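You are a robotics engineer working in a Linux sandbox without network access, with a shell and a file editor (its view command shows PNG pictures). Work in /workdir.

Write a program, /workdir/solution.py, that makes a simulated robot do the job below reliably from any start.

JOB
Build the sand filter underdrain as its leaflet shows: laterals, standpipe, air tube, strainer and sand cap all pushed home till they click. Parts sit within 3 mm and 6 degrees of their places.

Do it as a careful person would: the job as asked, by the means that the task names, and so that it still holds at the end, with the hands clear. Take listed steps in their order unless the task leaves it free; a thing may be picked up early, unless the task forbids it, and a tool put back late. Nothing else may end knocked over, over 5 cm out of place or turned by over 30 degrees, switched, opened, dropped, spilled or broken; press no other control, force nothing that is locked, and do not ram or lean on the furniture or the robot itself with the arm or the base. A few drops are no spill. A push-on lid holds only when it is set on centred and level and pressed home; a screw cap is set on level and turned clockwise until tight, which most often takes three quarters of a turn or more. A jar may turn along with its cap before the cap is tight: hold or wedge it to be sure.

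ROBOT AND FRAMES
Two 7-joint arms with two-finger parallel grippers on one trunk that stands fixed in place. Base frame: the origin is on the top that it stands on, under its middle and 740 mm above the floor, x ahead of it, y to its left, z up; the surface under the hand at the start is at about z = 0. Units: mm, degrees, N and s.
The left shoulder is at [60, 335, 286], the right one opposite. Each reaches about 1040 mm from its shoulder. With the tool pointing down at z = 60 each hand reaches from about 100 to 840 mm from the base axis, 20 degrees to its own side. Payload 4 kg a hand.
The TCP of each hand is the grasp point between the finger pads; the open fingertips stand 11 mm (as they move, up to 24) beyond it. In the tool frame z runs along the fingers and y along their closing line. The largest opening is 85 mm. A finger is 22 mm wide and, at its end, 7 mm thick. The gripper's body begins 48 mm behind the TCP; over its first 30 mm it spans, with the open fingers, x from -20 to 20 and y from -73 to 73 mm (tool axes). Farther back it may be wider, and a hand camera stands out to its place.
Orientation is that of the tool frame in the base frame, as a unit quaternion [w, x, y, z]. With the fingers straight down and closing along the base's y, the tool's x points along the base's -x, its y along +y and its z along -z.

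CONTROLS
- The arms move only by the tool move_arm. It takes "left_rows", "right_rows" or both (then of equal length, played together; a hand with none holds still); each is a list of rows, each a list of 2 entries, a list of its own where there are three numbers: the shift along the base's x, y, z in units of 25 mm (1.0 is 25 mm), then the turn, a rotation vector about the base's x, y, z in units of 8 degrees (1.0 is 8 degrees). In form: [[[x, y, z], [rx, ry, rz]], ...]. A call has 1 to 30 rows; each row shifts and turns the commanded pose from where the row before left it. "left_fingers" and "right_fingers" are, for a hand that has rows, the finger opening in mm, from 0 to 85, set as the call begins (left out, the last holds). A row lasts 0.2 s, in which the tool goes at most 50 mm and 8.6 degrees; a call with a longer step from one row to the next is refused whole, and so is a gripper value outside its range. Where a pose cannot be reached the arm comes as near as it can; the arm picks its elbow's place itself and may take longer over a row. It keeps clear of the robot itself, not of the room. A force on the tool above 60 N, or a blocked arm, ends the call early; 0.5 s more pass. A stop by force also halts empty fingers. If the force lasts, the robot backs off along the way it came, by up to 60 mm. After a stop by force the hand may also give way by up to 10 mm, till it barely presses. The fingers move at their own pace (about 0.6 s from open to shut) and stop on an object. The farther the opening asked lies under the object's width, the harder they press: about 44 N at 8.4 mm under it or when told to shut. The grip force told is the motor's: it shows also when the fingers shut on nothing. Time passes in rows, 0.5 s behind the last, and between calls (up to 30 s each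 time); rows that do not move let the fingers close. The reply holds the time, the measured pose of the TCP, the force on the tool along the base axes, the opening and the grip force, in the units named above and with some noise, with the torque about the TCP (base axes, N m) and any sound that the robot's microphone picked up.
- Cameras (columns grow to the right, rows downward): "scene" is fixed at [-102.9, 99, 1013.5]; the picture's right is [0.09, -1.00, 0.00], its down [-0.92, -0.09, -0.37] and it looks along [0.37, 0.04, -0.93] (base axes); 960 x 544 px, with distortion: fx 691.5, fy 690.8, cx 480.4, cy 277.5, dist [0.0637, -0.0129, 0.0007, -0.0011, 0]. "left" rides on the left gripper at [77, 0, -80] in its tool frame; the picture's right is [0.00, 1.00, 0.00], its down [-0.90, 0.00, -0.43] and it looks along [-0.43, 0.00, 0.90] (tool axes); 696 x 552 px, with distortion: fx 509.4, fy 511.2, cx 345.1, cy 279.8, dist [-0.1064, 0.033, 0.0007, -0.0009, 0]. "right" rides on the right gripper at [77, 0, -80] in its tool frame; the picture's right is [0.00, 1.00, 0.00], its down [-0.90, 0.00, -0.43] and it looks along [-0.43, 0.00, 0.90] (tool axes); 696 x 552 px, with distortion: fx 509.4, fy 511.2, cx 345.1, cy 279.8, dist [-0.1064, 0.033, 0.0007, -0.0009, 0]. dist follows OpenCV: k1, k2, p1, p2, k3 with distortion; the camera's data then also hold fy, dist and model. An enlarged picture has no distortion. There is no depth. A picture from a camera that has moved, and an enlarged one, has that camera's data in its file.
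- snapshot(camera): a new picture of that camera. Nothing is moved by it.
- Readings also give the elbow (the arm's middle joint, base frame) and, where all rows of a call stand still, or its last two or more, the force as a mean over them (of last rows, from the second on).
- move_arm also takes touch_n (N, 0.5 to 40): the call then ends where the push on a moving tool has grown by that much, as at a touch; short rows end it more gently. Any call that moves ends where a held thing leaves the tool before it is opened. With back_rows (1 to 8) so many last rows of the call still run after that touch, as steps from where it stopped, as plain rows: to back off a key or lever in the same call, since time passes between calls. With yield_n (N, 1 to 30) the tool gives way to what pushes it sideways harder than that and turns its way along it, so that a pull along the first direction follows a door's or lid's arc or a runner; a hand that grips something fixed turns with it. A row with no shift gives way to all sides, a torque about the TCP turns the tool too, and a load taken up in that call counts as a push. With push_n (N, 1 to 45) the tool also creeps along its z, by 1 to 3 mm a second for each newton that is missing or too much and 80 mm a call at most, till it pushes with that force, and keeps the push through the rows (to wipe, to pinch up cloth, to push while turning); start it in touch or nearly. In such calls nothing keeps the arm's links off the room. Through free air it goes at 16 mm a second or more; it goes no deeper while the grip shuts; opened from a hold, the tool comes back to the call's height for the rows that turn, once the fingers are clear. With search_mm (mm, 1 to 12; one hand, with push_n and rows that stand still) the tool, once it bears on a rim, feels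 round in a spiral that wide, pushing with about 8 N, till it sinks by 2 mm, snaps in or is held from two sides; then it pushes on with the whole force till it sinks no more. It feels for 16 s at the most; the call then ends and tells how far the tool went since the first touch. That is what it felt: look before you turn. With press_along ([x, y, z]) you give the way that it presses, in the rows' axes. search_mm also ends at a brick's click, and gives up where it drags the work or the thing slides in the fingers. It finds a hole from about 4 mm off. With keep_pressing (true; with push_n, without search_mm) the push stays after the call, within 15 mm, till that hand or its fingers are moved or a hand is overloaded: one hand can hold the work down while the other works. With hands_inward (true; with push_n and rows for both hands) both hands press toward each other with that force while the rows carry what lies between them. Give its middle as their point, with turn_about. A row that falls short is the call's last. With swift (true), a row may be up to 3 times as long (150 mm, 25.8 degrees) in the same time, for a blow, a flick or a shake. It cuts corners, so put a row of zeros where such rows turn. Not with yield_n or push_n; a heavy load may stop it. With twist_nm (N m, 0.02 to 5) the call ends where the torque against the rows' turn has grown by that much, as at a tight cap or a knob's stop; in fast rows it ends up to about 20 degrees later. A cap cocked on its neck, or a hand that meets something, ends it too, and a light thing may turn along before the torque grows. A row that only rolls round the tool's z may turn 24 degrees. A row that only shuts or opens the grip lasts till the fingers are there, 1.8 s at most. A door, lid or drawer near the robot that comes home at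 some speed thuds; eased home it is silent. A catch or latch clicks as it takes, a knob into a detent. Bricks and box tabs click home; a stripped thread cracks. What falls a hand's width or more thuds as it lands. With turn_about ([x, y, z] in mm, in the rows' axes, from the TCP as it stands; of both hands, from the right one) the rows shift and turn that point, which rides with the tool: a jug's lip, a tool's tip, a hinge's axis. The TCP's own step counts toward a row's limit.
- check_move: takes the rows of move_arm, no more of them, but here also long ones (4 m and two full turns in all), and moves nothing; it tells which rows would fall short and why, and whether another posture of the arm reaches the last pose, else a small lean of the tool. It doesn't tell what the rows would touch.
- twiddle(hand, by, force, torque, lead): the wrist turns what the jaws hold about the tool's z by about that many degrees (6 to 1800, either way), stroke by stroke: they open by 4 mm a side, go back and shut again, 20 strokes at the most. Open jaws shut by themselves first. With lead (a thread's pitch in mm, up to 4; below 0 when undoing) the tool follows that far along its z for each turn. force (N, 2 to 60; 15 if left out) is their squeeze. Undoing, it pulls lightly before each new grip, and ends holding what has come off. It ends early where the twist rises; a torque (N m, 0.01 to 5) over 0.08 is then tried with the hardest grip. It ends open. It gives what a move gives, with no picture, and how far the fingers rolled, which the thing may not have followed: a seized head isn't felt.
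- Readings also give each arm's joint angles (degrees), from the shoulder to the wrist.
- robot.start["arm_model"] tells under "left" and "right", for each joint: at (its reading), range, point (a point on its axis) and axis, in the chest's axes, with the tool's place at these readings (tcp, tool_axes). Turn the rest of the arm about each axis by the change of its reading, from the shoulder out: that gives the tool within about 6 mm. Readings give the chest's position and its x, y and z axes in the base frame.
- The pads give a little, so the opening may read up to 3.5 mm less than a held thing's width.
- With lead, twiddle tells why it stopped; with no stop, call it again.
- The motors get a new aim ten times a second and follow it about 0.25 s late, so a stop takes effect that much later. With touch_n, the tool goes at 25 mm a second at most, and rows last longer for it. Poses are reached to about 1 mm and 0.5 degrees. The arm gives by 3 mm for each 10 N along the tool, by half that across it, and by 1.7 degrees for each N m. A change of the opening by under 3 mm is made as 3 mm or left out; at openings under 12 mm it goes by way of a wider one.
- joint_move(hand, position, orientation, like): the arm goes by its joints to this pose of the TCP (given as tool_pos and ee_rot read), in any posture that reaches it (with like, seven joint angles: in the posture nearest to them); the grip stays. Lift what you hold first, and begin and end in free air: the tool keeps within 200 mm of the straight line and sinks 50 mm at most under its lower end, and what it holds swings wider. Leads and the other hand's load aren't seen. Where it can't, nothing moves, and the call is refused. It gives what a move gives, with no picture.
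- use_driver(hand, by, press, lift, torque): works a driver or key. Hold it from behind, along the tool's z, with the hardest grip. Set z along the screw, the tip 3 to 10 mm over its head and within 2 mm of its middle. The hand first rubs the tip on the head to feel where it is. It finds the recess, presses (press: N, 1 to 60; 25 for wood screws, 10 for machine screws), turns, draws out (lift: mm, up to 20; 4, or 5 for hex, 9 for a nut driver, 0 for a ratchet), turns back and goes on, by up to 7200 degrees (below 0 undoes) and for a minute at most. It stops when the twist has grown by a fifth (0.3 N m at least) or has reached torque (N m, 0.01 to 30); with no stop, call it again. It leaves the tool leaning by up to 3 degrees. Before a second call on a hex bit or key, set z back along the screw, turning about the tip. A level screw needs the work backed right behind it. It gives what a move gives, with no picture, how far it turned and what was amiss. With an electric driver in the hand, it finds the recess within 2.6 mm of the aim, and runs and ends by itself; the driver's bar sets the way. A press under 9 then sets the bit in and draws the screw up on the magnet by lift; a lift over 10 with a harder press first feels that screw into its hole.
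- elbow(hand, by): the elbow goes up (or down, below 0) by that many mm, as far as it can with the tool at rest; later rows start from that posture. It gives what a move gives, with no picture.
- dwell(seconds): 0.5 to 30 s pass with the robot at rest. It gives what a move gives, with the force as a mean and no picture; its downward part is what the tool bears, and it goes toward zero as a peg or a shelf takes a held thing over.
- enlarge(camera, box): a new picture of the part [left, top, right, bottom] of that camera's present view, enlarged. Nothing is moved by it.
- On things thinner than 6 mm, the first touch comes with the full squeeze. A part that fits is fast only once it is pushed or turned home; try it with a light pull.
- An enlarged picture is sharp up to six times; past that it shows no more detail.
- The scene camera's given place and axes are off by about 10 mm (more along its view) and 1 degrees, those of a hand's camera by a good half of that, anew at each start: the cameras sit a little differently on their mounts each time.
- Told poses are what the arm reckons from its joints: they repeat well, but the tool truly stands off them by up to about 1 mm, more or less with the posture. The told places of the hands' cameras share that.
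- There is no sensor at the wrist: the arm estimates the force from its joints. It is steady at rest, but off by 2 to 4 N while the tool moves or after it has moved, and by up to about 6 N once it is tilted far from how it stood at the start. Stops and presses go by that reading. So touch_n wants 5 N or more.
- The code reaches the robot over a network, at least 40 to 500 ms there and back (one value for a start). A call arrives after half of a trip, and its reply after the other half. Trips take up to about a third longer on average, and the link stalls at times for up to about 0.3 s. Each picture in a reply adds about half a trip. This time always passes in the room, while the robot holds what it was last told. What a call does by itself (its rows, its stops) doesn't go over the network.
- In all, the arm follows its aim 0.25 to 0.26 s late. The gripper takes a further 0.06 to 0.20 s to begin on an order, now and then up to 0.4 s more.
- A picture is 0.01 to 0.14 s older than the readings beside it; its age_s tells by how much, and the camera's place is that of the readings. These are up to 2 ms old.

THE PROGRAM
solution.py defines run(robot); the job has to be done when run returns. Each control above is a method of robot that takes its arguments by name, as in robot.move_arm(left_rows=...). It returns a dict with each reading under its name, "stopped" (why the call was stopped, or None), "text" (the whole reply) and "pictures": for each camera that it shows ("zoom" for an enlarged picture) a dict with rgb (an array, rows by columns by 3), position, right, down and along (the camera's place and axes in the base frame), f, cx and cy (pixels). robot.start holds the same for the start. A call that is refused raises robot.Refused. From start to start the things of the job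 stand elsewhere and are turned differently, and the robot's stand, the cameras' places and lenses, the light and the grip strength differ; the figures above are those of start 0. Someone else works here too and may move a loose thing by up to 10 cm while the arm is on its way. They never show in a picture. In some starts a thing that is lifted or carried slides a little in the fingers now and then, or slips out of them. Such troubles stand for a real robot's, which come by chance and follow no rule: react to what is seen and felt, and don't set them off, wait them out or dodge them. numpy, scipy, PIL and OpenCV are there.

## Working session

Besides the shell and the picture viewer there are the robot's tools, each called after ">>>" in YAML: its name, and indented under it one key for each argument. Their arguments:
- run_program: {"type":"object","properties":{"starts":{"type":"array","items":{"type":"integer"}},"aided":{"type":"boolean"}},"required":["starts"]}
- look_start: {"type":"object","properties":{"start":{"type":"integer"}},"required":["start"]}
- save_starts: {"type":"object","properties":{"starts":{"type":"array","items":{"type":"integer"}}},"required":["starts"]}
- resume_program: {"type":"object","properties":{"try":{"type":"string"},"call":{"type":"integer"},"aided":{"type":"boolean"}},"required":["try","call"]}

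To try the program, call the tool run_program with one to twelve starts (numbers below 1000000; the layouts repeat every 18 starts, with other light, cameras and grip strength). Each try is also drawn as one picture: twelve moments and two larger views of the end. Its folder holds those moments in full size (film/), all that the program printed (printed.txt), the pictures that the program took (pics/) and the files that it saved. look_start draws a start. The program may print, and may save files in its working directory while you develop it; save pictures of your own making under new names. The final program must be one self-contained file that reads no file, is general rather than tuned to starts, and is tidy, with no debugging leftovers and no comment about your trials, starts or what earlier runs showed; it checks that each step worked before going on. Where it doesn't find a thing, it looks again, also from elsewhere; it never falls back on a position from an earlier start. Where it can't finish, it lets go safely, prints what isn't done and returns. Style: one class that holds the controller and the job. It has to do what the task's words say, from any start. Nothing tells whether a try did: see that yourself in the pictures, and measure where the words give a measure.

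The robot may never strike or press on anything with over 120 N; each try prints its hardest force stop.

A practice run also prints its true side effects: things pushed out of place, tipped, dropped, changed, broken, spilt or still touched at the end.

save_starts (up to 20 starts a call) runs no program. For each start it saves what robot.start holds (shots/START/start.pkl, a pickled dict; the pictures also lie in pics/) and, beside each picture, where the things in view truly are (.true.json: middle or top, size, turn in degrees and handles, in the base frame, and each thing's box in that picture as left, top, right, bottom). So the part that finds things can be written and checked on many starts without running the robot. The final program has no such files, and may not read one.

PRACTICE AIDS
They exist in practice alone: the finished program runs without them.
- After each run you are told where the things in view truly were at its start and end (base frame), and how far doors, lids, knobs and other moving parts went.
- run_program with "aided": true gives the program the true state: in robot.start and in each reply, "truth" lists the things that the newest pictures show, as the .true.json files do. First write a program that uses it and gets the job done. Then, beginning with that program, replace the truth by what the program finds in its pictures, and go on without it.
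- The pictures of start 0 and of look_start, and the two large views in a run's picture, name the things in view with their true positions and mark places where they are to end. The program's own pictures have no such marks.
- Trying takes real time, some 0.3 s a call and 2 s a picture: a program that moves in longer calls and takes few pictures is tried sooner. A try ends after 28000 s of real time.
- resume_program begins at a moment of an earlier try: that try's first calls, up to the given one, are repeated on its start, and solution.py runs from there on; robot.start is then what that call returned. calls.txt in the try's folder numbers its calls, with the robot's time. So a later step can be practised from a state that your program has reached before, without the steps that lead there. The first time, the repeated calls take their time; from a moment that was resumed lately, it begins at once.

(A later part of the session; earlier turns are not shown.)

View /workdir/runs/020_start2/film.png

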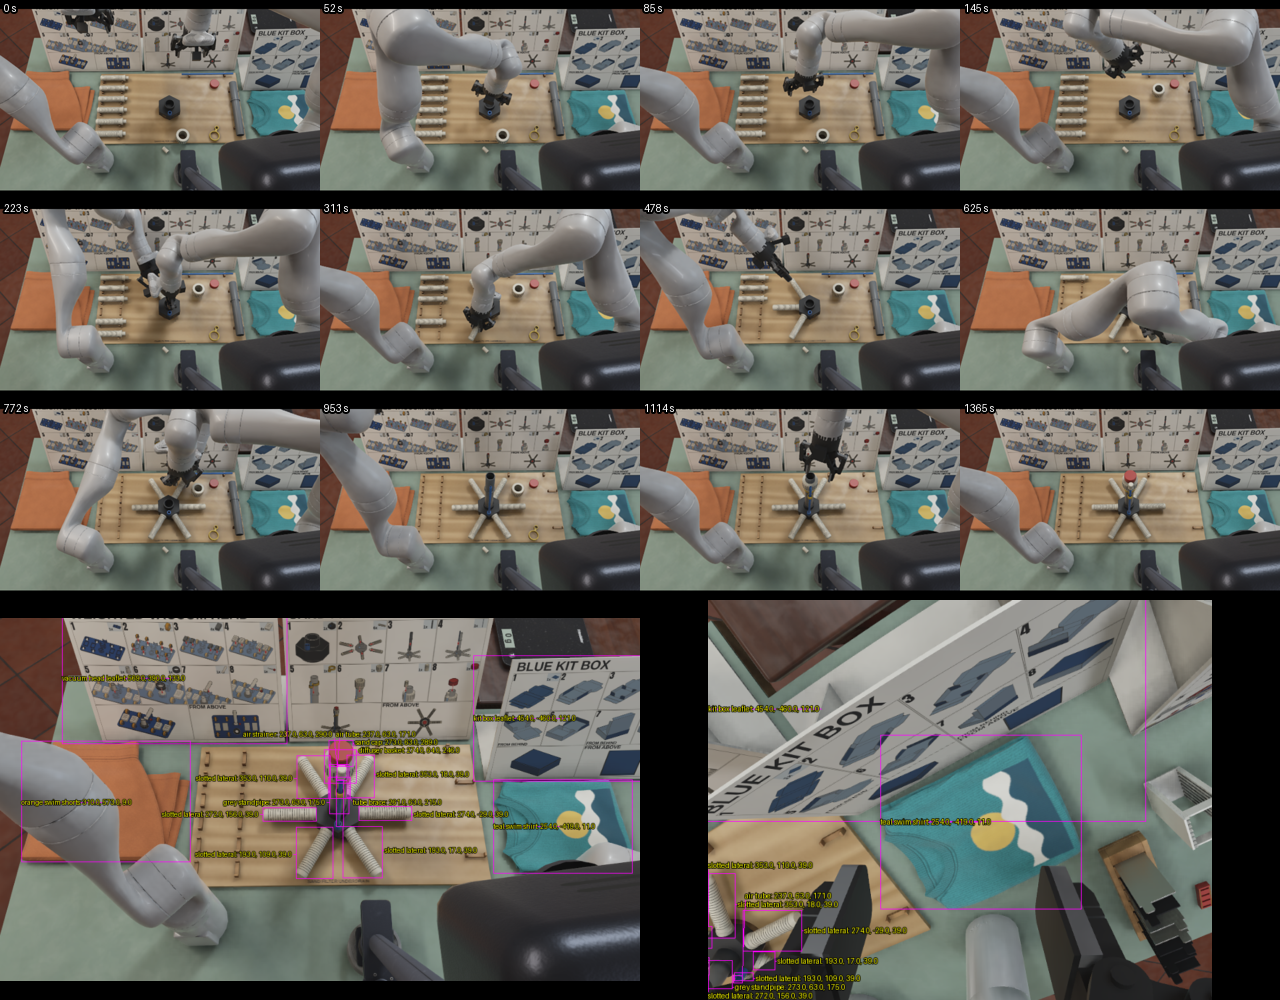

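```bash
cd /workdir; ls; ls src dev; wc -l src/*.py; cat src/00_head.py src/10_models.py
```

```text
dev
pics
runs
shots
solution.py
src
src_v0
start0
dev:
__pycache__
base.py
build.sh
cal.pkl
corr0.npy
dims.py
fake.py
found.pkl
harness.py
kin.py
lay.py
main.py
meas.py
meas2.py
meas3.py
mont.py
offl.py
p1.py
p2.py
p3.py
p4.py
p5.py
summ.py
t1.py
t2.py
t3.py
t4.py
t5.py
t6.py
t7.py
t8.py
t9.py
vis.py
world.py

src:
00_head.py
10_models.py
20_class.py
30_arm.py
40_sight.py
45_find.py
50_plan.py
60_job.py
  108 src/00_head.py
  191 src/10_models.py
   20 src/20_class.py
  318 src/30_arm.py
  212 src/40_sight.py
  213 src/45_find.py
  165 src/50_plan.py
  296 src/60_job.py
 1523 total
"""Builds the sand filter underdrain in the order of its leaflet.

The parts are found with the hand cameras, by colour and by fitting their outlines to the
pictures. Grips and arm paths are chosen against a model of the table. Each part is measured
in the hand over its seat, slid in gently and then pushed till it clicks.
Lengths are in mm, angles in degrees, forces in N; a pose is a 4 x 4 matrix.
"""
from contextlib import suppress
from types import SimpleNamespace as Record

import cv2
import numpy as np
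from numpy.linalg import inv, norm
from scipy.ndimage import gaussian_filter1d
from scipy.optimize import least_squares
from scipy.sparse.csgraph import dijkstra
from scipy.spatial.distance import cdist
from scipy.spatial.transform import Rotation

X, Y, Z = np.eye(3)
OTHER = {"left": "right", "right": "left"}


def turn(axis, degrees):
    return Rotation.from_rotvec(np.multiply.outer(np.radians(degrees), axis)).as_matrix()


def frame(position=(0, 0, 0), rotation=np.eye(3)):
    position, rotation = np.asarray(position, float), np.asarray(rotation, float)
    pose = np.zeros(np.broadcast_shapes(position.shape[:-1], rotation.shape[:-2]) + (4, 4))
    pose[..., :3, :3], pose[..., :3, 3], pose[..., 3, 3] = rotation, position, 1
    return pose


def spin(axis, degrees):
    return frame(rotation=turn(axis, degrees))


def moved(pose, points):
    return points @ pose[..., :3, :3].swapaxes(-1, -2) + pose[..., None, :3, 3]


def unit(vectors):
    return vectors / np.maximum(norm(vectors, axis=-1, keepdims=True), 1e-9)


def screw(step):
    """The pose for a step of three shifts and a rotation vector."""
    return frame(step[..., :3], Rotation.from_rotvec(step[..., 3:], degrees=True).as_matrix())


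def between(start, goal):
    """The shift and the rotation vector from one pose to another."""
    twist = Rotation.from_matrix(goal[:3, :3] @ start[:3, :3].T)
    return np.r_[(goal - start)[:3, 3], twist.as_rotvec(degrees=True)]


def block(xs, ys, zs, pose=np.eye(4)):
    """A solid is its pose and (half sizes in x, y and z, corner radius, bore radius)."""
    spans = np.array([xs, ys, zs], float)
    return pose @ frame(spans.mean(1)), (*np.ptp(spans, axis=1) / 2, 0, 0)


def barrel(radius, low, high, bore=0, pose=np.eye(4)):
    return pose @ frame((0, 0, (low + high) / 2)), (radius, radius, (high - low) / 2, radius, bore)


def distance(solids, points, limit):
    """Signed distance from each point to the nearest solid, up to a limit."""
    flat = points.reshape(-1, 3)
    best = np.broadcast_to(limit, points.shape[:-1]).astype(float).ravel()
    columns = flat.T.copy()
    for pose, (a, b, h, corner, bore) in solids:
        extent = np.abs(pose[:3, :3]) @ (a, b, h)
        near = np.flatnonzero(np.abs(columns[2] - pose[2, 3]) < extent[2] + best.clip(0))
        for k in (1, 0):
            near = near[np.abs(columns[k, near] - pose[k, 3]) < extent[k] + best[near].clip(0)]
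        if len(near):
            x, y, z = np.abs((flat[near] - pose[:3, 3]) @ pose[:3, :3]).T
            u, v = x - a + corner, y - b + corner
            side = np.hypot(u.clip(0), v.clip(0)) + np.maximum(u, v).clip(None, 0) - corner
            if bore:
                side = np.maximum(side, bore - np.hypot(x, y))
            end = z - h
            gap = np.hypot(side.clip(0), end.clip(0)) + np.maximum(side, end).clip(None, 0)
            best[near] = np.minimum(best[near], gap)
    return best.reshape(points.shape[:-1])


def finger_reach(width):
    """How far the fingertips stand beyond the TCP at this opening."""
    return min(24.0, np.sqrt(57.15 ** 2 - (width / 2 - 4.9) ** 2) - 32)


def hand_balls(width, play=0):
    """The gripper as rows of (x, y, z, radius), from that opening to one wider by play."""
    tip, y = finger_reach(width), (width + play) / 2
    finger = [(x, y + 3.5, tip - z, 4) for x in (-8, 0, 8) for z in (3.2, 11, 20, 30)]
    finger += [(x, y + 9, tip - z, 5) for x in (-4, 4) for z in (11, 22, 33)]
    finger += [(x, y + out, tip - 49, 11) for x in (-8, 8) for out in (5, 19)]
    finger += [(0, (y + 80) / 2, -58, 14), (0, 54, -80, 17)]
    finger += [(x, 11, -60, 13) for x in (-9, 9)] + [(0, 22, -84, 25)]
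    body = [(0, 0, z, 46) for z in (-125, -160, -195)]
    body += [(-42, 0, -102, 28), (82, 0, -101, 25), (52, 0, -116, 22)]
    body += [(58, side, -155, 31) for side in (-26, 26)]
    return np.array(finger + [(x, -y, z, r) for x, y, z, r in finger] + body, float)


WRIST_TORQUE = 8800     # N mm that a wrist joint may be loaded with
UPPER_ARM_BALLS = 8
ARMS_APART = 15         # extra room between the two arms
FREE_AIR = 25           # room kept on the way from one place to another
STRIDE = np.array([25, 25, 30, 30, 35, 30, 60])
REST = {"left": (380, 640, 400), "right": (440, -480, 400)}
FINGER_PLAY = 14        # how much wider than a part the fingers open
HOVER = 8               # gap before a seat at which a part is lined up
HARDEST_PUSH, HOLDING_PUSH = 50, 38
JAM = 9                 # a push that a part does not need while it slides freely
OVERRUN = 5             # how far past home a push may go
CATCH_ZONE = 6          # this near home, what resists is the catch
NUDGES = [(0, 0), (1.8, 0), (-1.8, 0), (0, 0), (3.6, 0), (-3.6, 0), (0, 1.8), (0, -1.8)]
RIM_WIDTH = 28          # opening at which the fingertips stand on the hub's ring
TUBE_OFFSET = 36        # from the standpipe's axis to the air tube's
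BOARD_TOP = 9
BOARD_HALF = np.array([165, 310])
FAINT_EDGE = 0.014      # relative change of brightness per step at an edge that barely shows
AT_TUBE = frame((-TUBE_OFFSET, 0, 0))
BRANCHES = range(30, 390, 60)

MIDDLE = (310, 85, BOARD_TOP)    # about where work lies in front of the robot
SLANTS = np.array([(a, b) for a in (0, -10, 10, -20, 20) for b in (0, -10, 10, -20, 20)])
VIEWPOINTS = [((270, 85, 0), (0, 0), 560), ((230, 260, 0), (0, 0), 520), ((230, -120, 0), (0, 0), 520),
              ((400, 85, 0), (0, 10), 480), ((120, 85, 0), (0, 20), 480), ((250, 480, 0), (0, 0), 520),
              ((250, -330, 0), (0, 0), 520)]
HUB_VIEWS = [(70, (-20, 0), (40, -30, 0)), (0, (0, 30), (0, 40, 0)), (-70, (20, 0), (-20, -40, 0))]
CELL = 2
CHART = np.moveaxis(np.mgrid[-60:620:CELL, -420:620:CELL, 25:26], 0, -1)[:, :, 0].astype(float)
CORNERS = np.array([(x, y, z) for x in (-1, 1) for y in (-1, 1) for z in (-1, 1)])
WHITE = [(-0.2, -0.06), (0.09, 0.25), (-0.25, 2)]

# The table and the robot's own stand, in the base frame.
STAND = [
    block((-900, 1500), (-1500, 1500), (-200, 0)),
    barrel(52, 0, 55), barrel(28, 50, 120), block((-115, 80), (-30, 30), (92, 120)),
    barrel(24, 0, 235, pose=frame((5, 0, 113), turn(Y, -12.4))),
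    barrel(28, 0, 700, pose=frame((-45, 0, 340), turn(Y, -4.8))),
    block((-700, -70), (-5, 5), (0, 1000)),    # keeps the arms from going round behind the mast
    *[barrel(58, 0, 300, pose=frame((60, y, 0))) for y in (-332, 332)],
]

# What stands round the board, in its frame: leaflets behind it, clothes and a rack beside it.
SURROUNDINGS = [
    block((0, 500), (-320, 550), (0, 335), frame((180, 0, -BOARD_TOP), turn(Y, 36))),
    block((0, 500), (-730, -322), (0, 310), frame((73, 0, -BOARD_TOP), turn(Y, 36))),
    block((-200, 80), (-640, -335), (-BOARD_TOP, 14)),
    block((-200, 180), (325, 720), (-BOARD_TOP, 14)),
    block((-450, -100), (-900, -600), (-BOARD_TOP, 250)),
]


def upright(pose):
    """The nearest pose that stands level at the height of the board."""
    return frame((*pose[:2, 3], BOARD_TOP), turn(Z, np.degrees(np.arctan2(*pose[1::-1, 0]))))


def loop(corners):
    """The straight edges of a closed figure."""
    return list(zip(corners, np.roll(corners, -1, axis=0)))


def hub_lines():
    corners = turn(Z, np.arange(0, 360, 60)) @ (50.6 * X)
    mouth = turn(X, np.arange(0, 360, 30)) @ (8.8 * Y) + (44, 0, 30)
    lines = loop(corners + 13 * Z) + loop(corners + 46.3 * Z)
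    return lines + [edge for a in BRANCHES for edge in loop(mouth @ turn(Z, -a))]


def beside(leans, sinks, places, flip=0, penalty=0):
    """Grips from a part's side, as (penalty, pose of the fingertips); the first are the best.

    The hand leans back from the leading end. The pads' deepest corner lies at a place along
    the part, and sinks that far past its axis.
    """
    return [(penalty + 8 * i + 15 * j + 10 * k, frame((sink, 0, place), turn(Y, 90 + lean))
             @ frame(np.copysign(11, lean) * X, turn(Z, flip)))
            for i, lean in enumerate(leans) for j, sink in enumerate(sinks)
            for k, place in enumerate(places)]


def astride(middle, sink):
    """Grips across a part, with any lean and the camera on either side."""
    return [grip for flip in (180, 0) for lean, shift in ((-50, -1), (0, 11), (-25, -5), (25, 5), (50, 1))
            for grip in beside((lean,), (sink,), (middle + shift,), flip, 5 * (flip == 0))]


def behind(leans, low, rolls=(0,), flips=(0,), before=3):
    """Grips over a part's rear end; the pads' lowest corner is at that height, before the axis."""
    return [(8 * i + 5 * j + 10 * k, spin(Z, roll) @ frame((-11 if lean == 90 else -before, 0, low),
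             turn(Y, 90 + lean)) @ frame(-11 * X, turn(Z, flip)))
            for i, lean in enumerate(leans) for j, roll in enumerate(rolls)
            for k, flip in enumerate(flips)]


def describe(length, radius, colour, solids, turned=(), lines=(), stripes=(), rests=(0,),
             twins=(0,), raised=0, width=0, grips=(), turning_grips=(), seats=(), depth=0,
             clicks=True, grooves=0, pushes=None, push_width=0):
    """A kind of part. Its origin is at the end that goes on first; z points to its other end.

    colour: ranges of log red/green, log blue/green and log green, against the board's wood.
    turned: round bodies as (place along x, corners of the section as radius and height).
    lines: straight edges. stripes: (radius, height) of the edges of marks round it.
    grooves: the width of dark lines on it that are to be overlooked.
    rests: the tilts in which it can rest. twins: turns in which it looks much the same.
    raised: how far above the table it may lie. width: what the fingers span.
    grips: those that it can be fitted with. turning_grips: others, to lay it over with.
    pushes: how the fingertips, open by push_width, can press on its rear end.
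    seats: its places in the hub's frame. depth: how far it slides from first touch to home.
    """
    pushes = pushes or behind((90,), length)
    return Record(**locals(), members=None)


KINDS = {
    "board": describe(
        0, 350, [(-0.07, 0.12), (-0.16, 0.08), (-0.8, 2)], raised=BOARD_TOP,
        lines=loop(np.array([(165, 310, 0), (-165, 310, 0), (-165, -310, 0), (165, -310, 0)])),
        solids=[block((-165, 165), (-310, 310), (-BOARD_TOP, 0)),
                barrel(47, 0, 10, 43, frame((-20, 0, 0))),
                *[block((-146, 150), (y - 4.5, y + 4.5), (0, 18)) for y in (207.5, 292)],
                *[block((x - 5, x + 5), (-307, -257), (0, 18)) for x in (-102, 62)],
                *[block((140, 158), (y - 4, y + 4), (0, 18)) for y in (-255, -97)]]),
    "hub": describe(
        70, 51, [(-0.25, -0.07), (0.15, 0.4), (-2, -0.48)], twins=range(0, 360, 60),
        lines=hub_lines(),
        turned=[(0, [(21.5, 46.3), (21.5, 70), (17.9, 70), (16.4, 68.5), (16.4, 46.3)]),
                (-TUBE_OFFSET, [(8, 46.3), (8, 62.2), (5.5, 62.2), (4.2, 60.9), (4.2, 46.3)])],
        solids=[*[block((-25.3, 25.3), (-43.8, 43.8), (13, 46.3), spin(Z, a)) for a in (0, 60, 120)],
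                barrel(42, 0, 20), barrel(21.5, 40, 70, 16.4), barrel(8, 40, 62.2, 4.2, AT_TUBE)]),
    "lateral": describe(
        124, 14, WHITE, rests=[90], twins=[0, 180], raised=4, grooves=1,
        turned=[(0, [(0, 0), (6.7, 0), (8, 1.3), (8, 14), (14, 14), (14, 20), (12.5, 20),
                     (12.5, 120), (9.5, 124), (0, 124)])],
        solids=[barrel(8, 0, 124), barrel(14, 14, 20), barrel(12.5, 14, 121)],
        width=25, grips=(beside((45, 35, 55, 25), (14, 9), (60,))
                         + beside((12, 0, -15), (14, 9), (60,), penalty=110)),
        turning_grips=astride(68, 9), pushes=behind((45, 55, 35, 22, 10), 124, flips=(0, 180), before=0),
        seats=[spin(Z, a) @ frame((30, 0, 30), turn(Y, 90)) for a in BRANCHES], depth=14),
    "standpipe": describe(
        240, 19.5, [(-0.24, -0.07), (0.19, 0.38), (-0.7, 0.15)], rests=[90], twins=[0, 180], raised=2.5,
        turned=[(0, [(13.5, 0), (14.8, 0), (16, 1.25), (16, 150), (19.5, 150), (19.5, 154),
                     (16, 154), (16, 238.75), (14.8, 240), (13.5, 240)])],
        solids=[barrel(16, 0, 240, 13.5), barrel(19.5, 150, 154)],
        width=32, grips=beside((45, 35, 25), (16, 11), (90,)),
        turning_grips=astride(120, 11),
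        push_width=22, seats=[frame(46 * Z)], depth=24),
    "air tube": describe(
        232, 5, [(-2, -0.28), (0.42, 2), (-1, 1)], rests=[90], raised=13,
        turned=[(0, [(0, 0), (3, 0), (4, 1), (4, 231), (3, 232), (0, 232)])],
        solids=[barrel(4, 0, 232)],
        width=8, grips=beside((45, 35, 55, 25, 10), (9, 3), (90,)), turning_grips=astride(116, 3),
        seats=[AT_TUBE @ frame(46 * Z)], depth=16),
    "brace": describe(
        12, 20.5, [(-0.18, 0.2), (-2, -0.28), (-1.5, 1)],
        turned=[(0, [(17.75, 0), (20.5, 0), (20.5, 12), (17.75, 12), (16.55, 10.8), (16.55, 1.2)]),
                (-TUBE_OFFSET, [(6.1, 0), (8.5, 0), (8.5, 12), (6.1, 12), (4.6, 10.5), (4.6, 1.5)])],
        solids=[barrel(20.5, 0, 12, 16.55), barrel(8.5, 0, 12, 4.6, AT_TUBE),
                block((-30, -18), (-4, 4), (1, 11))],
        width=41, grips=behind((50,), 2, (180, 160, 200, 140, 220, 40, -40), (180, 0)),
        turning_grips=behind((90,), 2, (0, 30, -30), (0, 180)),
        seats=[frame(200 * Z)], depth=86, clicks=False),
    "basket": describe(
        50, 26.5, WHITE, rests=[0, 90, 180], twins=range(0, 360, 45),
        turned=[(0, [(18, 0), (21, 0), (21, 6), (26.5, 16), (26.5, 48.2), (25.5, 50), (16.65, 50),
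                     (16.65, 1.4)])],
        solids=[barrel(21, 0, 50, 16.65), barrel(26.5, 13, 50, 16.65)],
        width=53, grips=behind((90, 70), 26) + beside((50, 40, 60), (16,), (35,)),
        turning_grips=astride(34, 10),
        seats=[frame(212 * Z)], depth=74, clicks=False),
    "strainer": describe(
        26, 8, WHITE, rests=[90, 0, 180], twins=[0, 180],
        stripes=[(8, z + edge) for z in (12.5, 15.5, 18.5, 21.5) for edge in (-0.25, 0.25)],
        turned=[(0, [(4.2, 12), (4.2, 1.2), (5.6, 0), (8, 0), (8, 24.5), (6.4, 26), (0, 26), (0, 12)])],
        solids=[barrel(8, 0, 26, 4.2), barrel(8, 12, 26)],
        width=16, grips=beside((45, 55, 35), (6,), (17,)) + behind((90,), 12),
        turning_grips=astride(12, 6),
        seats=[AT_TUBE @ frame(266 * Z)], depth=12),
    "cap": describe(
        18, 20, [(0.24, 2), (0.04, 2), (-2, 1)], rests=[0, 90, 180], twins=[0, 180],
        turned=[(0, [(16.3, 14), (16.3, 1.3), (17.6, 0), (20, 0), (20, 16.5), (18.5, 18), (0, 18),
                     (0, 14)])],
        solids=[barrel(20, 0, 18, 16.3), barrel(20, 14, 18)],
        width=40, grips=behind((90, 70), 3) + beside((55,), (10,), (11,)),
        turning_grips=astride(8, 10),
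        seats=[frame(272 * Z)], depth=14),
}

Trouble = RuntimeError
```

```bash
cd /workdir; cat src/20_class.py src/30_arm.py
```

```text
class Builder:
    """The controller and the job."""

    def __init__(self, robot):
        self.robot, self.now = robot, robot.start
        self.random = np.random.default_rng(0)
        self.clicked = False
        self.arms = {}
        for hand in OTHER:
            self.read_arm(hand)
        self.room = STAND + [block((80, 900), (-900, 900), (0, 200))]
        self.things = [
            Record(kind=kind, pose=None, grip=None, seat=None, home=False, presses=0, origin=None)
            for kind in ("board", "hub", *["lateral"] * 6, "standpipe", "air tube", "brace",
                         "basket", "strainer", "cap")]
        self.board, self.hub, *self.parts = self.things
        self.hub.seat = np.eye(4)
        self.hand = "right"
        self.setbacks, self.shunned, self.chosen = 0, [], None

    # ------------------------------------------------------------------ kinematics

    def read_arm(self, hand):
        """The joint axes of an arm with all its joints at zero."""
        model, chest = self.now["arm_model"][hand], np.array(self.now["chest position"])
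        axes = Rotation.from_matrix(np.array(model["tool_axes"]).T).as_matrix()
        arm = self.arms[hand] = Record(
            axes=unit(np.array(model["axis"])), points=model["point"] + chest,
            tool=frame(model["tcp"] + chest, axes), limit=np.array(model["range"], float).T)
        arm.tool, arm.points, arm.axes = (
            v[0] for v in self.forward(hand, -np.array([model["at"]])))
        arm.shoulder = np.append(arm.points[0, :2], arm.points[1, 2])
        arm.lengths = np.diff([*arm.points[[1, 3, 5], 2], arm.tool[2, 3]])
        picture = self.now["pictures"][hand]
        arm.mount = inv(self.tool(hand)) @ self.camera_pose(picture)
        arm.correction, arm.load, arm.wood = np.eye(4), None, None

    def joints(self, hand):
        return np.array(self.now[hand + "_joint angles"], float)

    def tool(self, hand):
        rotation = Rotation.from_quat(np.roll(self.now[hand + "_ee_rot"], -1))
        return frame(self.now[hand + "_tool_pos"], rotation.as_matrix())

    def forward(self, hand, postures):
        """Tool poses, points on the joint axes and those axes, for rows of joint angles."""
        arm = self.arms[hand]
        pose = np.tile(np.eye(4), (len(postures), 1, 1))
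        points, axes = [], []
        for axis, point, angles in zip(arm.axes, arm.points, postures.T):
            axes.append(pose[:, :3, :3] @ axis)
            points.append(pose[:, :3, :3] @ point + pose[:, :3, 3])
            rotation = turn(axis, angles)
            pose = pose @ frame(point - rotation @ point, rotation)
        return pose @ arm.tool, np.stack(points, 1), np.stack(axes, 1)

    def follow(self, hand, postures, goals):
        """The nearest postures that reach the goals, and which of them are sound."""
        for _ in range(5):
            pose, points, axes = self.forward(hand, postures)
            twist = Rotation.from_matrix(goals[:, :3, :3] @ pose[:, :3, :3].swapaxes(1, 2))
            miss = np.c_[(goals - pose)[:, :3, 3] / 300, twist.as_rotvec()]
            rates = np.concatenate([np.cross(axes, pose[:, None, :3, 3] - points) / 300, axes], 2)
            square = rates.swapaxes(1, 2) @ rates + 1e-4 * np.eye(6)
            step = (rates @ np.linalg.solve(square, miss[..., None]))[..., 0]
            step /= np.maximum(1, np.abs(step).max(1, keepdims=True) / 0.4)
            postures = postures + np.degrees(step)
        low, high = self.arms[hand].limit
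        inside = ((postures > low + 5) & (postures < high - 5)).all(1)
        return postures, inside & (norm(miss, axis=1) < 0.003)

    def postures(self, hand, goals):
        """Postures for each goal, over the elbow's places: (the goals' indices, postures)."""
        arm = self.arms[hand]
        upper, fore, wrist = arm.lengths
        index, swivel, shoulder_side, wrist_side = (v.ravel() for v in np.meshgrid(
            np.arange(len(goals)), np.radians([-70, -45, -20, 0, 20, 45, 70]), [1, -1], [1, -1]))
        goals = goals[index]
        span = goals[:, :3, 3] - wrist * goals[:, :3, 2] - arm.shoulder
        length, ahead = norm(span, axis=1, keepdims=True), unit(span)
        along = (upper ** 2 - fore ** 2 + length ** 2) / (2 * length)
        aside = unit(np.cross(Z, ahead))
        out = np.cos(swivel)[:, None] * np.cross(ahead, aside) + np.sin(swivel)[:, None] * aside
        elbow = along * ahead + np.sqrt((upper ** 2 - along ** 2).clip(1)) * out
        angles, rotation = [], np.tile(np.eye(3), (len(goals), 1, 1))
        for link, side in ((elbow, shoulder_side), (span - elbow, 1), (goals[:, :3, 2], wrist_side)):
            x, y, z = np.einsum("nji,nj->in", rotation, link)
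            angles += list(np.degrees([np.arctan2(side * y, side * x),
                                       side * np.arctan2(np.hypot(x, y), z)]))
            rotation = rotation @ turn(Z, angles[-2]) @ turn(Y, angles[-1])
        rest = rotation.swapaxes(1, 2) @ goals[:, :3, :3] @ arm.tool[:3, :3].T
        angles.append(np.degrees(np.arctan2(rest[:, 1, 0], rest[:, 0, 0])))
        guess = np.array(angles).T * np.sign(arm.axes[:, 1] + arm.axes[:, 2])
        keep = ((guess > arm.limit[0]) & (guess < arm.limit[1])).all(1)
        if not keep.any():
            return index[keep], guess[keep]
        found, sound = self.follow(hand, guess[keep], goals[keep])
        return index[keep][sound], found[sound]

    def strength(self, hand, postures, directions):
        """The pushes along these directions that the wrist joints can bear."""
        pose, points, axes = self.forward(hand, postures)
        levers = (np.cross(axes, pose[:, None, :3, 3] - points)[:, 4:] * directions[:, None]).sum(2)
        return WRIST_TORQUE / np.abs(levers).max(1).clip(1)

    def awkwardness(self, hand, postures):
        """A cost for nearness to joint limits and to singular postures."""
        low, high = self.arms[hand].limit
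        limits = np.exp(-np.minimum(postures - low, high - postures) / 8).sum(-1)
        straight = np.exp(-(postures[..., [1, 3, 5]] / (10, 30, 15)) ** 2).sum(-1)
        flipped = (postures[..., [1, 5]] < 0).sum(-1)
        return 60 * limits + 30 * straight + 30 * flipped + 0.25 * np.abs(postures[..., 2])

    # ------------------------------------------------------------------ clearance

    def solids(self, without=None):
        """The room and all that stands in it."""
        return self.room + self.neighbours(without)

    def neighbours(self, thing):
        return [solid for other in self.things if other is not thing and other.pose is not None
                for solid in self.solids_of(other.kind, other.pose)]

    @staticmethod
    def solids_of(kind, pose):
        return [(pose @ local, size) for local, size in KINDS[kind].solids]

    @staticmethod
    def part_balls(kind, pose):
        shape = KINDS[kind]
        count = int(np.ceil(shape.length / max(shape.radius, 10)))
        centres = np.outer((np.arange(count) + 0.5) * shape.length / count, Z)
        balls = np.c_[centres, np.full(count, shape.radius)]
        if kind == "brace":
            balls = np.r_[balls, [(-TUBE_OFFSET, 0, 6, 9)]]
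        return np.c_[moved(pose, balls[:, :3]), balls[:, 3]]

    def carried_balls(self, hand):
        """The gripper as it is now, with what it holds, in the tool's frame."""
        balls, load = hand_balls(self.now[hand + "_width"]), self.arms[hand].load
        return balls if load is None else np.r_[balls, self.part_balls(load.kind, load.grip)]

    def arm_balls(self, hand, postures, carried):
        """Centres and radii of balls along the upper arm, the forearm, the wrist and the hand."""
        pose, points, _ = self.forward(hand, postures)
        shoulder = np.broadcast_to(self.arms[hand].shoulder, points[:, 3].shape)
        flange = pose[:, :3, 3] - 225 * pose[:, :3, 2]
        chain = [shoulder, points[:, 3], points[:, 5], flange]
        links = [np.linspace(a, b, n + 1, axis=1)[:, 1:]
                 for a, b, n in zip(chain, chain[1:], (UPPER_ARM_BALLS, 7, 2))]
        centres = np.concatenate(links + [moved(pose, carried[:, :3])], 1)
        return centres, np.r_[[58] * UPPER_ARM_BALLS, [56] * 7, [48] * 2, carried[:, 3]]

    def gaps(self, hand, postures, carried, solids, other=None):
        """For each posture, the free space round each ball; other is the other arm's posture."""
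        centres, radii = self.arm_balls(hand, postures, carried)
        gaps = distance(solids, centres, radii + 40) - radii
        other = self.joints(OTHER[hand]) if other is None else other
        others, sizes = self.arm_balls(OTHER[hand], other[None], self.carried_balls(OTHER[hand]))
        big = radii > 10
        apart = cdist(centres[:, big].reshape(-1, 3), others[0, sizes > 10]) - sizes[sizes > 10]
        apart = apart.min(1).reshape(len(postures), -1) - radii[big] - ARMS_APART
        gaps[:, big] = np.minimum(gaps[:, big], apart)
        beyond = slice(UPPER_ARM_BALLS + 7, None)
        shoulder = self.arms[hand].shoulder
        upper = unit(centres[:, :1] - shoulder)
        offset = centres[:, beyond] - shoulder
        along = (offset * upper).sum(2, keepdims=True).clip(0, self.arms[hand].lengths[0])
        own = norm(offset - along * upper, axis=2) - radii[beyond] - 60
        gaps[:, beyond] = np.minimum(gaps[:, beyond], own)
        gaps[:, :3] = 40
        return gaps

    def stations(self, hand, paths, carried, solids, other=None):
        """Ways to take the tool along short paths of poses, from a posture at the first pose.

        Gives the indices of the paths that can be followed, the postures and their costs.
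        """
        index, room = np.arange(len(paths)), np.zeros(len(paths))
        for k in range(paths.shape[1]):
            gaps = distance(solids, moved(paths[index, k], carried[:, :3]), carried[:, 3] + 20)
            gaps -= carried[:, 3]
            room[index] += 8 * np.exp(-gaps.clip(0) / 4).sum(1) / paths.shape[1]
            index = index[gaps.min(1, initial=1) > 0.5]
        nothing = index[:0], np.zeros((0, paths.shape[1], 7)), np.zeros(0)
        if not len(index):
            return nothing
        chosen, first = self.postures(hand, paths[index, 0])
        index, track = index[chosen], first[:, None]
        cost = room[index]
        for k in range(paths.shape[1]):
            if not len(index):
                return nothing
            posture, sound = self.follow(hand, track[:, -1], paths[index, k])
            gap = self.gaps(hand, posture, carried[carried[:, 3] > 20], solids, other).min(1)
            swing = np.abs(posture - track[:, -1]).max(1)
            cost = cost + 0.3 * swing + (self.awkwardness(hand, posture)
                                         + 60 * np.exp(-gap.clip(0) / 12)) / paths.shape[1]
            keep = sound & (gap > 3) & (swing < 45)
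            index, cost = index[keep], cost[keep]
            track = np.concatenate([track, posture[:, None]], 1)[keep]
        return index, track[:, 1:], cost

    @staticmethod
    def effort(starts, goals):
        """The cost of going by the joints from each start to each goal."""
        weights = np.array([1, 1, 0.8, 0.8, 0.6, 0.8, 0.4])
        return 0.35 * cdist(np.reshape(starts, (-1, 7)) * weights, np.reshape(goals, (-1, 7)) * weights)

    def route(self, hand, goal):
        """Postures that lead to the goal through free air, from a lazily checked road map."""
        solids, carried = self.solids(), self.carried_balls(hand)
        ends = np.array([self.joints(hand), goal])
        at_ends = self.gaps(hand, ends, carried, solids).min(1)

        def free(postures):
            needed = (at_ends - 2 + 0.7 * cdist(postures, ends)).min(1).clip(None, FREE_AIR)
            return self.gaps(hand, postures, carried, solids).min(1) > needed

        def passable(a, b):
            return free(np.linspace(a, b, int(np.abs(a - b).max() / 2) + 2)).all()

        if passable(*ends):
            return [goal]
        low, high = self.arms[hand].limit
        for spread in (15, 35, 70):
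            anchors = np.r_[ends, ends, ends]
            raised = frame(np.outer([50, 50, 120, 120, 220, 220], Z)) @ self.forward(hand, anchors)[0]
            anchors = np.r_[ends, self.follow(hand, anchors, raised)[0]]
            first, second = anchors[self.random.integers(len(anchors), size=(2, 250))]
            mixed = first + self.random.random((250, 1)) * (second - first)
            mixed += self.random.normal(size=(250, 7)) * spread * self.random.random((250, 1))
            nodes = np.r_[anchors[2:], mixed].clip(low + 8, high - 8)
            nodes = np.r_[ends, nodes[free(nodes)][:90]]
            lengths, checked = self.effort(nodes, nodes) + 4, set()
            for _ in range(250):
                before = dijkstra(lengths, indices=1, return_predecessors=True)[1]
                if before[0] < 0:
                    break
                path = [0]
                while path[-1] != 1:
                    path.append(before[path[-1]])
                for a, b in zip(path, path[1:]):
                    if (a, b) not in checked and not passable(nodes[a], nodes[b]):
                        lengths[a, b] = lengths[b, a] = 0
                        lengths[[a, b]] *= 1.03
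                        break
                    checked.add((a, b))
                else:
                    return list(nodes[path[1:]])
        raise Trouble(f"the {hand} arm finds no free way")

    # ------------------------------------------------------------------ motion

    def command(self, control, **arguments):
        """Calls a control and keeps its readings; gives the reason for a stop, if any."""
        self.now = getattr(self.robot, control)(**arguments)
        self.clicked = self.clicked or "snap" in str(self.now.get("heard"))
        return self.now["stopped"]

    def rows(self, hand, rows, fingers=None, **options):
        if fingers is not None:
            options[hand + "_fingers"] = float(np.clip(fingers, 0, 85))
        rows = (np.reshape(rows, (-1, 2, 3)) / [[25], [8]]).tolist()
        return self.command("move_arm", **{hand + "_rows": rows}, **options)

    def set_fingers(self, hand, width):
        self.rows(hand, np.zeros(6), fingers=width)

    def slide(self, hand, goal, pace=25, **options):
        """Takes the tool straight to a pose, by at most pace mm a row."""
        step = between(self.tool(hand), goal)
        count = min(30, int(max(norm(step[:3]) / pace, norm(step[3:]) / 5)) + 1)
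        return self.rows(hand, [step / count] * count, **options)

    def stride(self, hand, posture, splits=2):
        """One short move by the joints; a refused one is split up, and at last done straight."""
        start, pose = self.joints(hand), self.forward(hand, posture[None])[0][0]
        quaternion = np.roll(Rotation.from_matrix(pose[:3, :3]).as_quat(), 1)
        try:
            stopped = self.command("joint_move", hand=hand, position=pose[:3, 3].tolist(),
                                   orientation=quaternion.tolist(), like=posture.tolist())
        except self.robot.Refused:
            if splits:
                self.stride(hand, (start + posture) / 2, splits - 1)
                return self.stride(hand, posture, splits - 1)
            stopped = self.slide(hand, pose)
        if stopped:
            raise Trouble(f"the {hand} arm was stopped on its way: {stopped}")

    def travel(self, hand, goal):
        """Takes the arm to a posture, in strides short enough to stay on the planned way."""
        for _ in range(4):
            if np.abs(goal - self.joints(hand)).max() < 1:
                return
            for corner in self.route(hand, goal):
                start = self.joints(hand)
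                count = int((np.abs(corner - start) / STRIDE).max()) + 1
                for posture in np.linspace(start, corner, count + 1)[1:]:
                    self.stride(hand, posture)
                    astray = np.abs(posture - self.joints(hand)).max() > 20
                    if astray:
                        break
                if astray:
                    break
            else:
                return
        raise Trouble(f"the {hand} arm does not follow its way")

    def rest_posture(self, hand):
        """Where the arm waits, beside the board and above all that stands there."""
        goals = frame(REST[hand], turn(Z, np.arange(0, 360, 30)) @ turn(Y, 180))
        postures = self.postures(hand, goals)[1]
        cost = self.effort(self.joints(hand), postures)[0] + self.awkwardness(hand, postures)
        return postures[np.argmin(cost + 0.5 * np.abs(postures[:, [2, 4, 6]]).sum(1))]

    def rest(self, hand):
        if norm(self.tool(hand)[:3, 3] - REST[hand]) > 20:
            self.travel(hand, self.rest_posture(hand))

    def aim_camera(self, hand, target, reach, headings, slants):
        """Points a hand's camera at a target from that far away, if it can.

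        The headings are those of the picture's top; slants are tilts of the view about x and y.
        """
        views = np.array([turn(X, a) @ turn(Y, b) @ turn(Z, heading - 90) @ turn(X, 180)
                          for heading in headings for a, b in slants])
        cameras = frame(target - reach * views[:, :, 2], views)
        solids = self.solids()
        index, track, cost = self.stations(hand, (cameras @ inv(self.arms[hand].mount))[:, None],
                                           self.carried_balls(hand) + (0, 0, 0, 15), solids)
        if not len(index):
            return False
        slant = np.tile(norm(np.subtract(slants, slants[0]), axis=1), len(headings))
        cost += self.effort(self.joints(hand), track[:, 0])[0] + 2 * slant[index]
        self.travel(hand, track[np.argmin(cost), 0])
        return True
```

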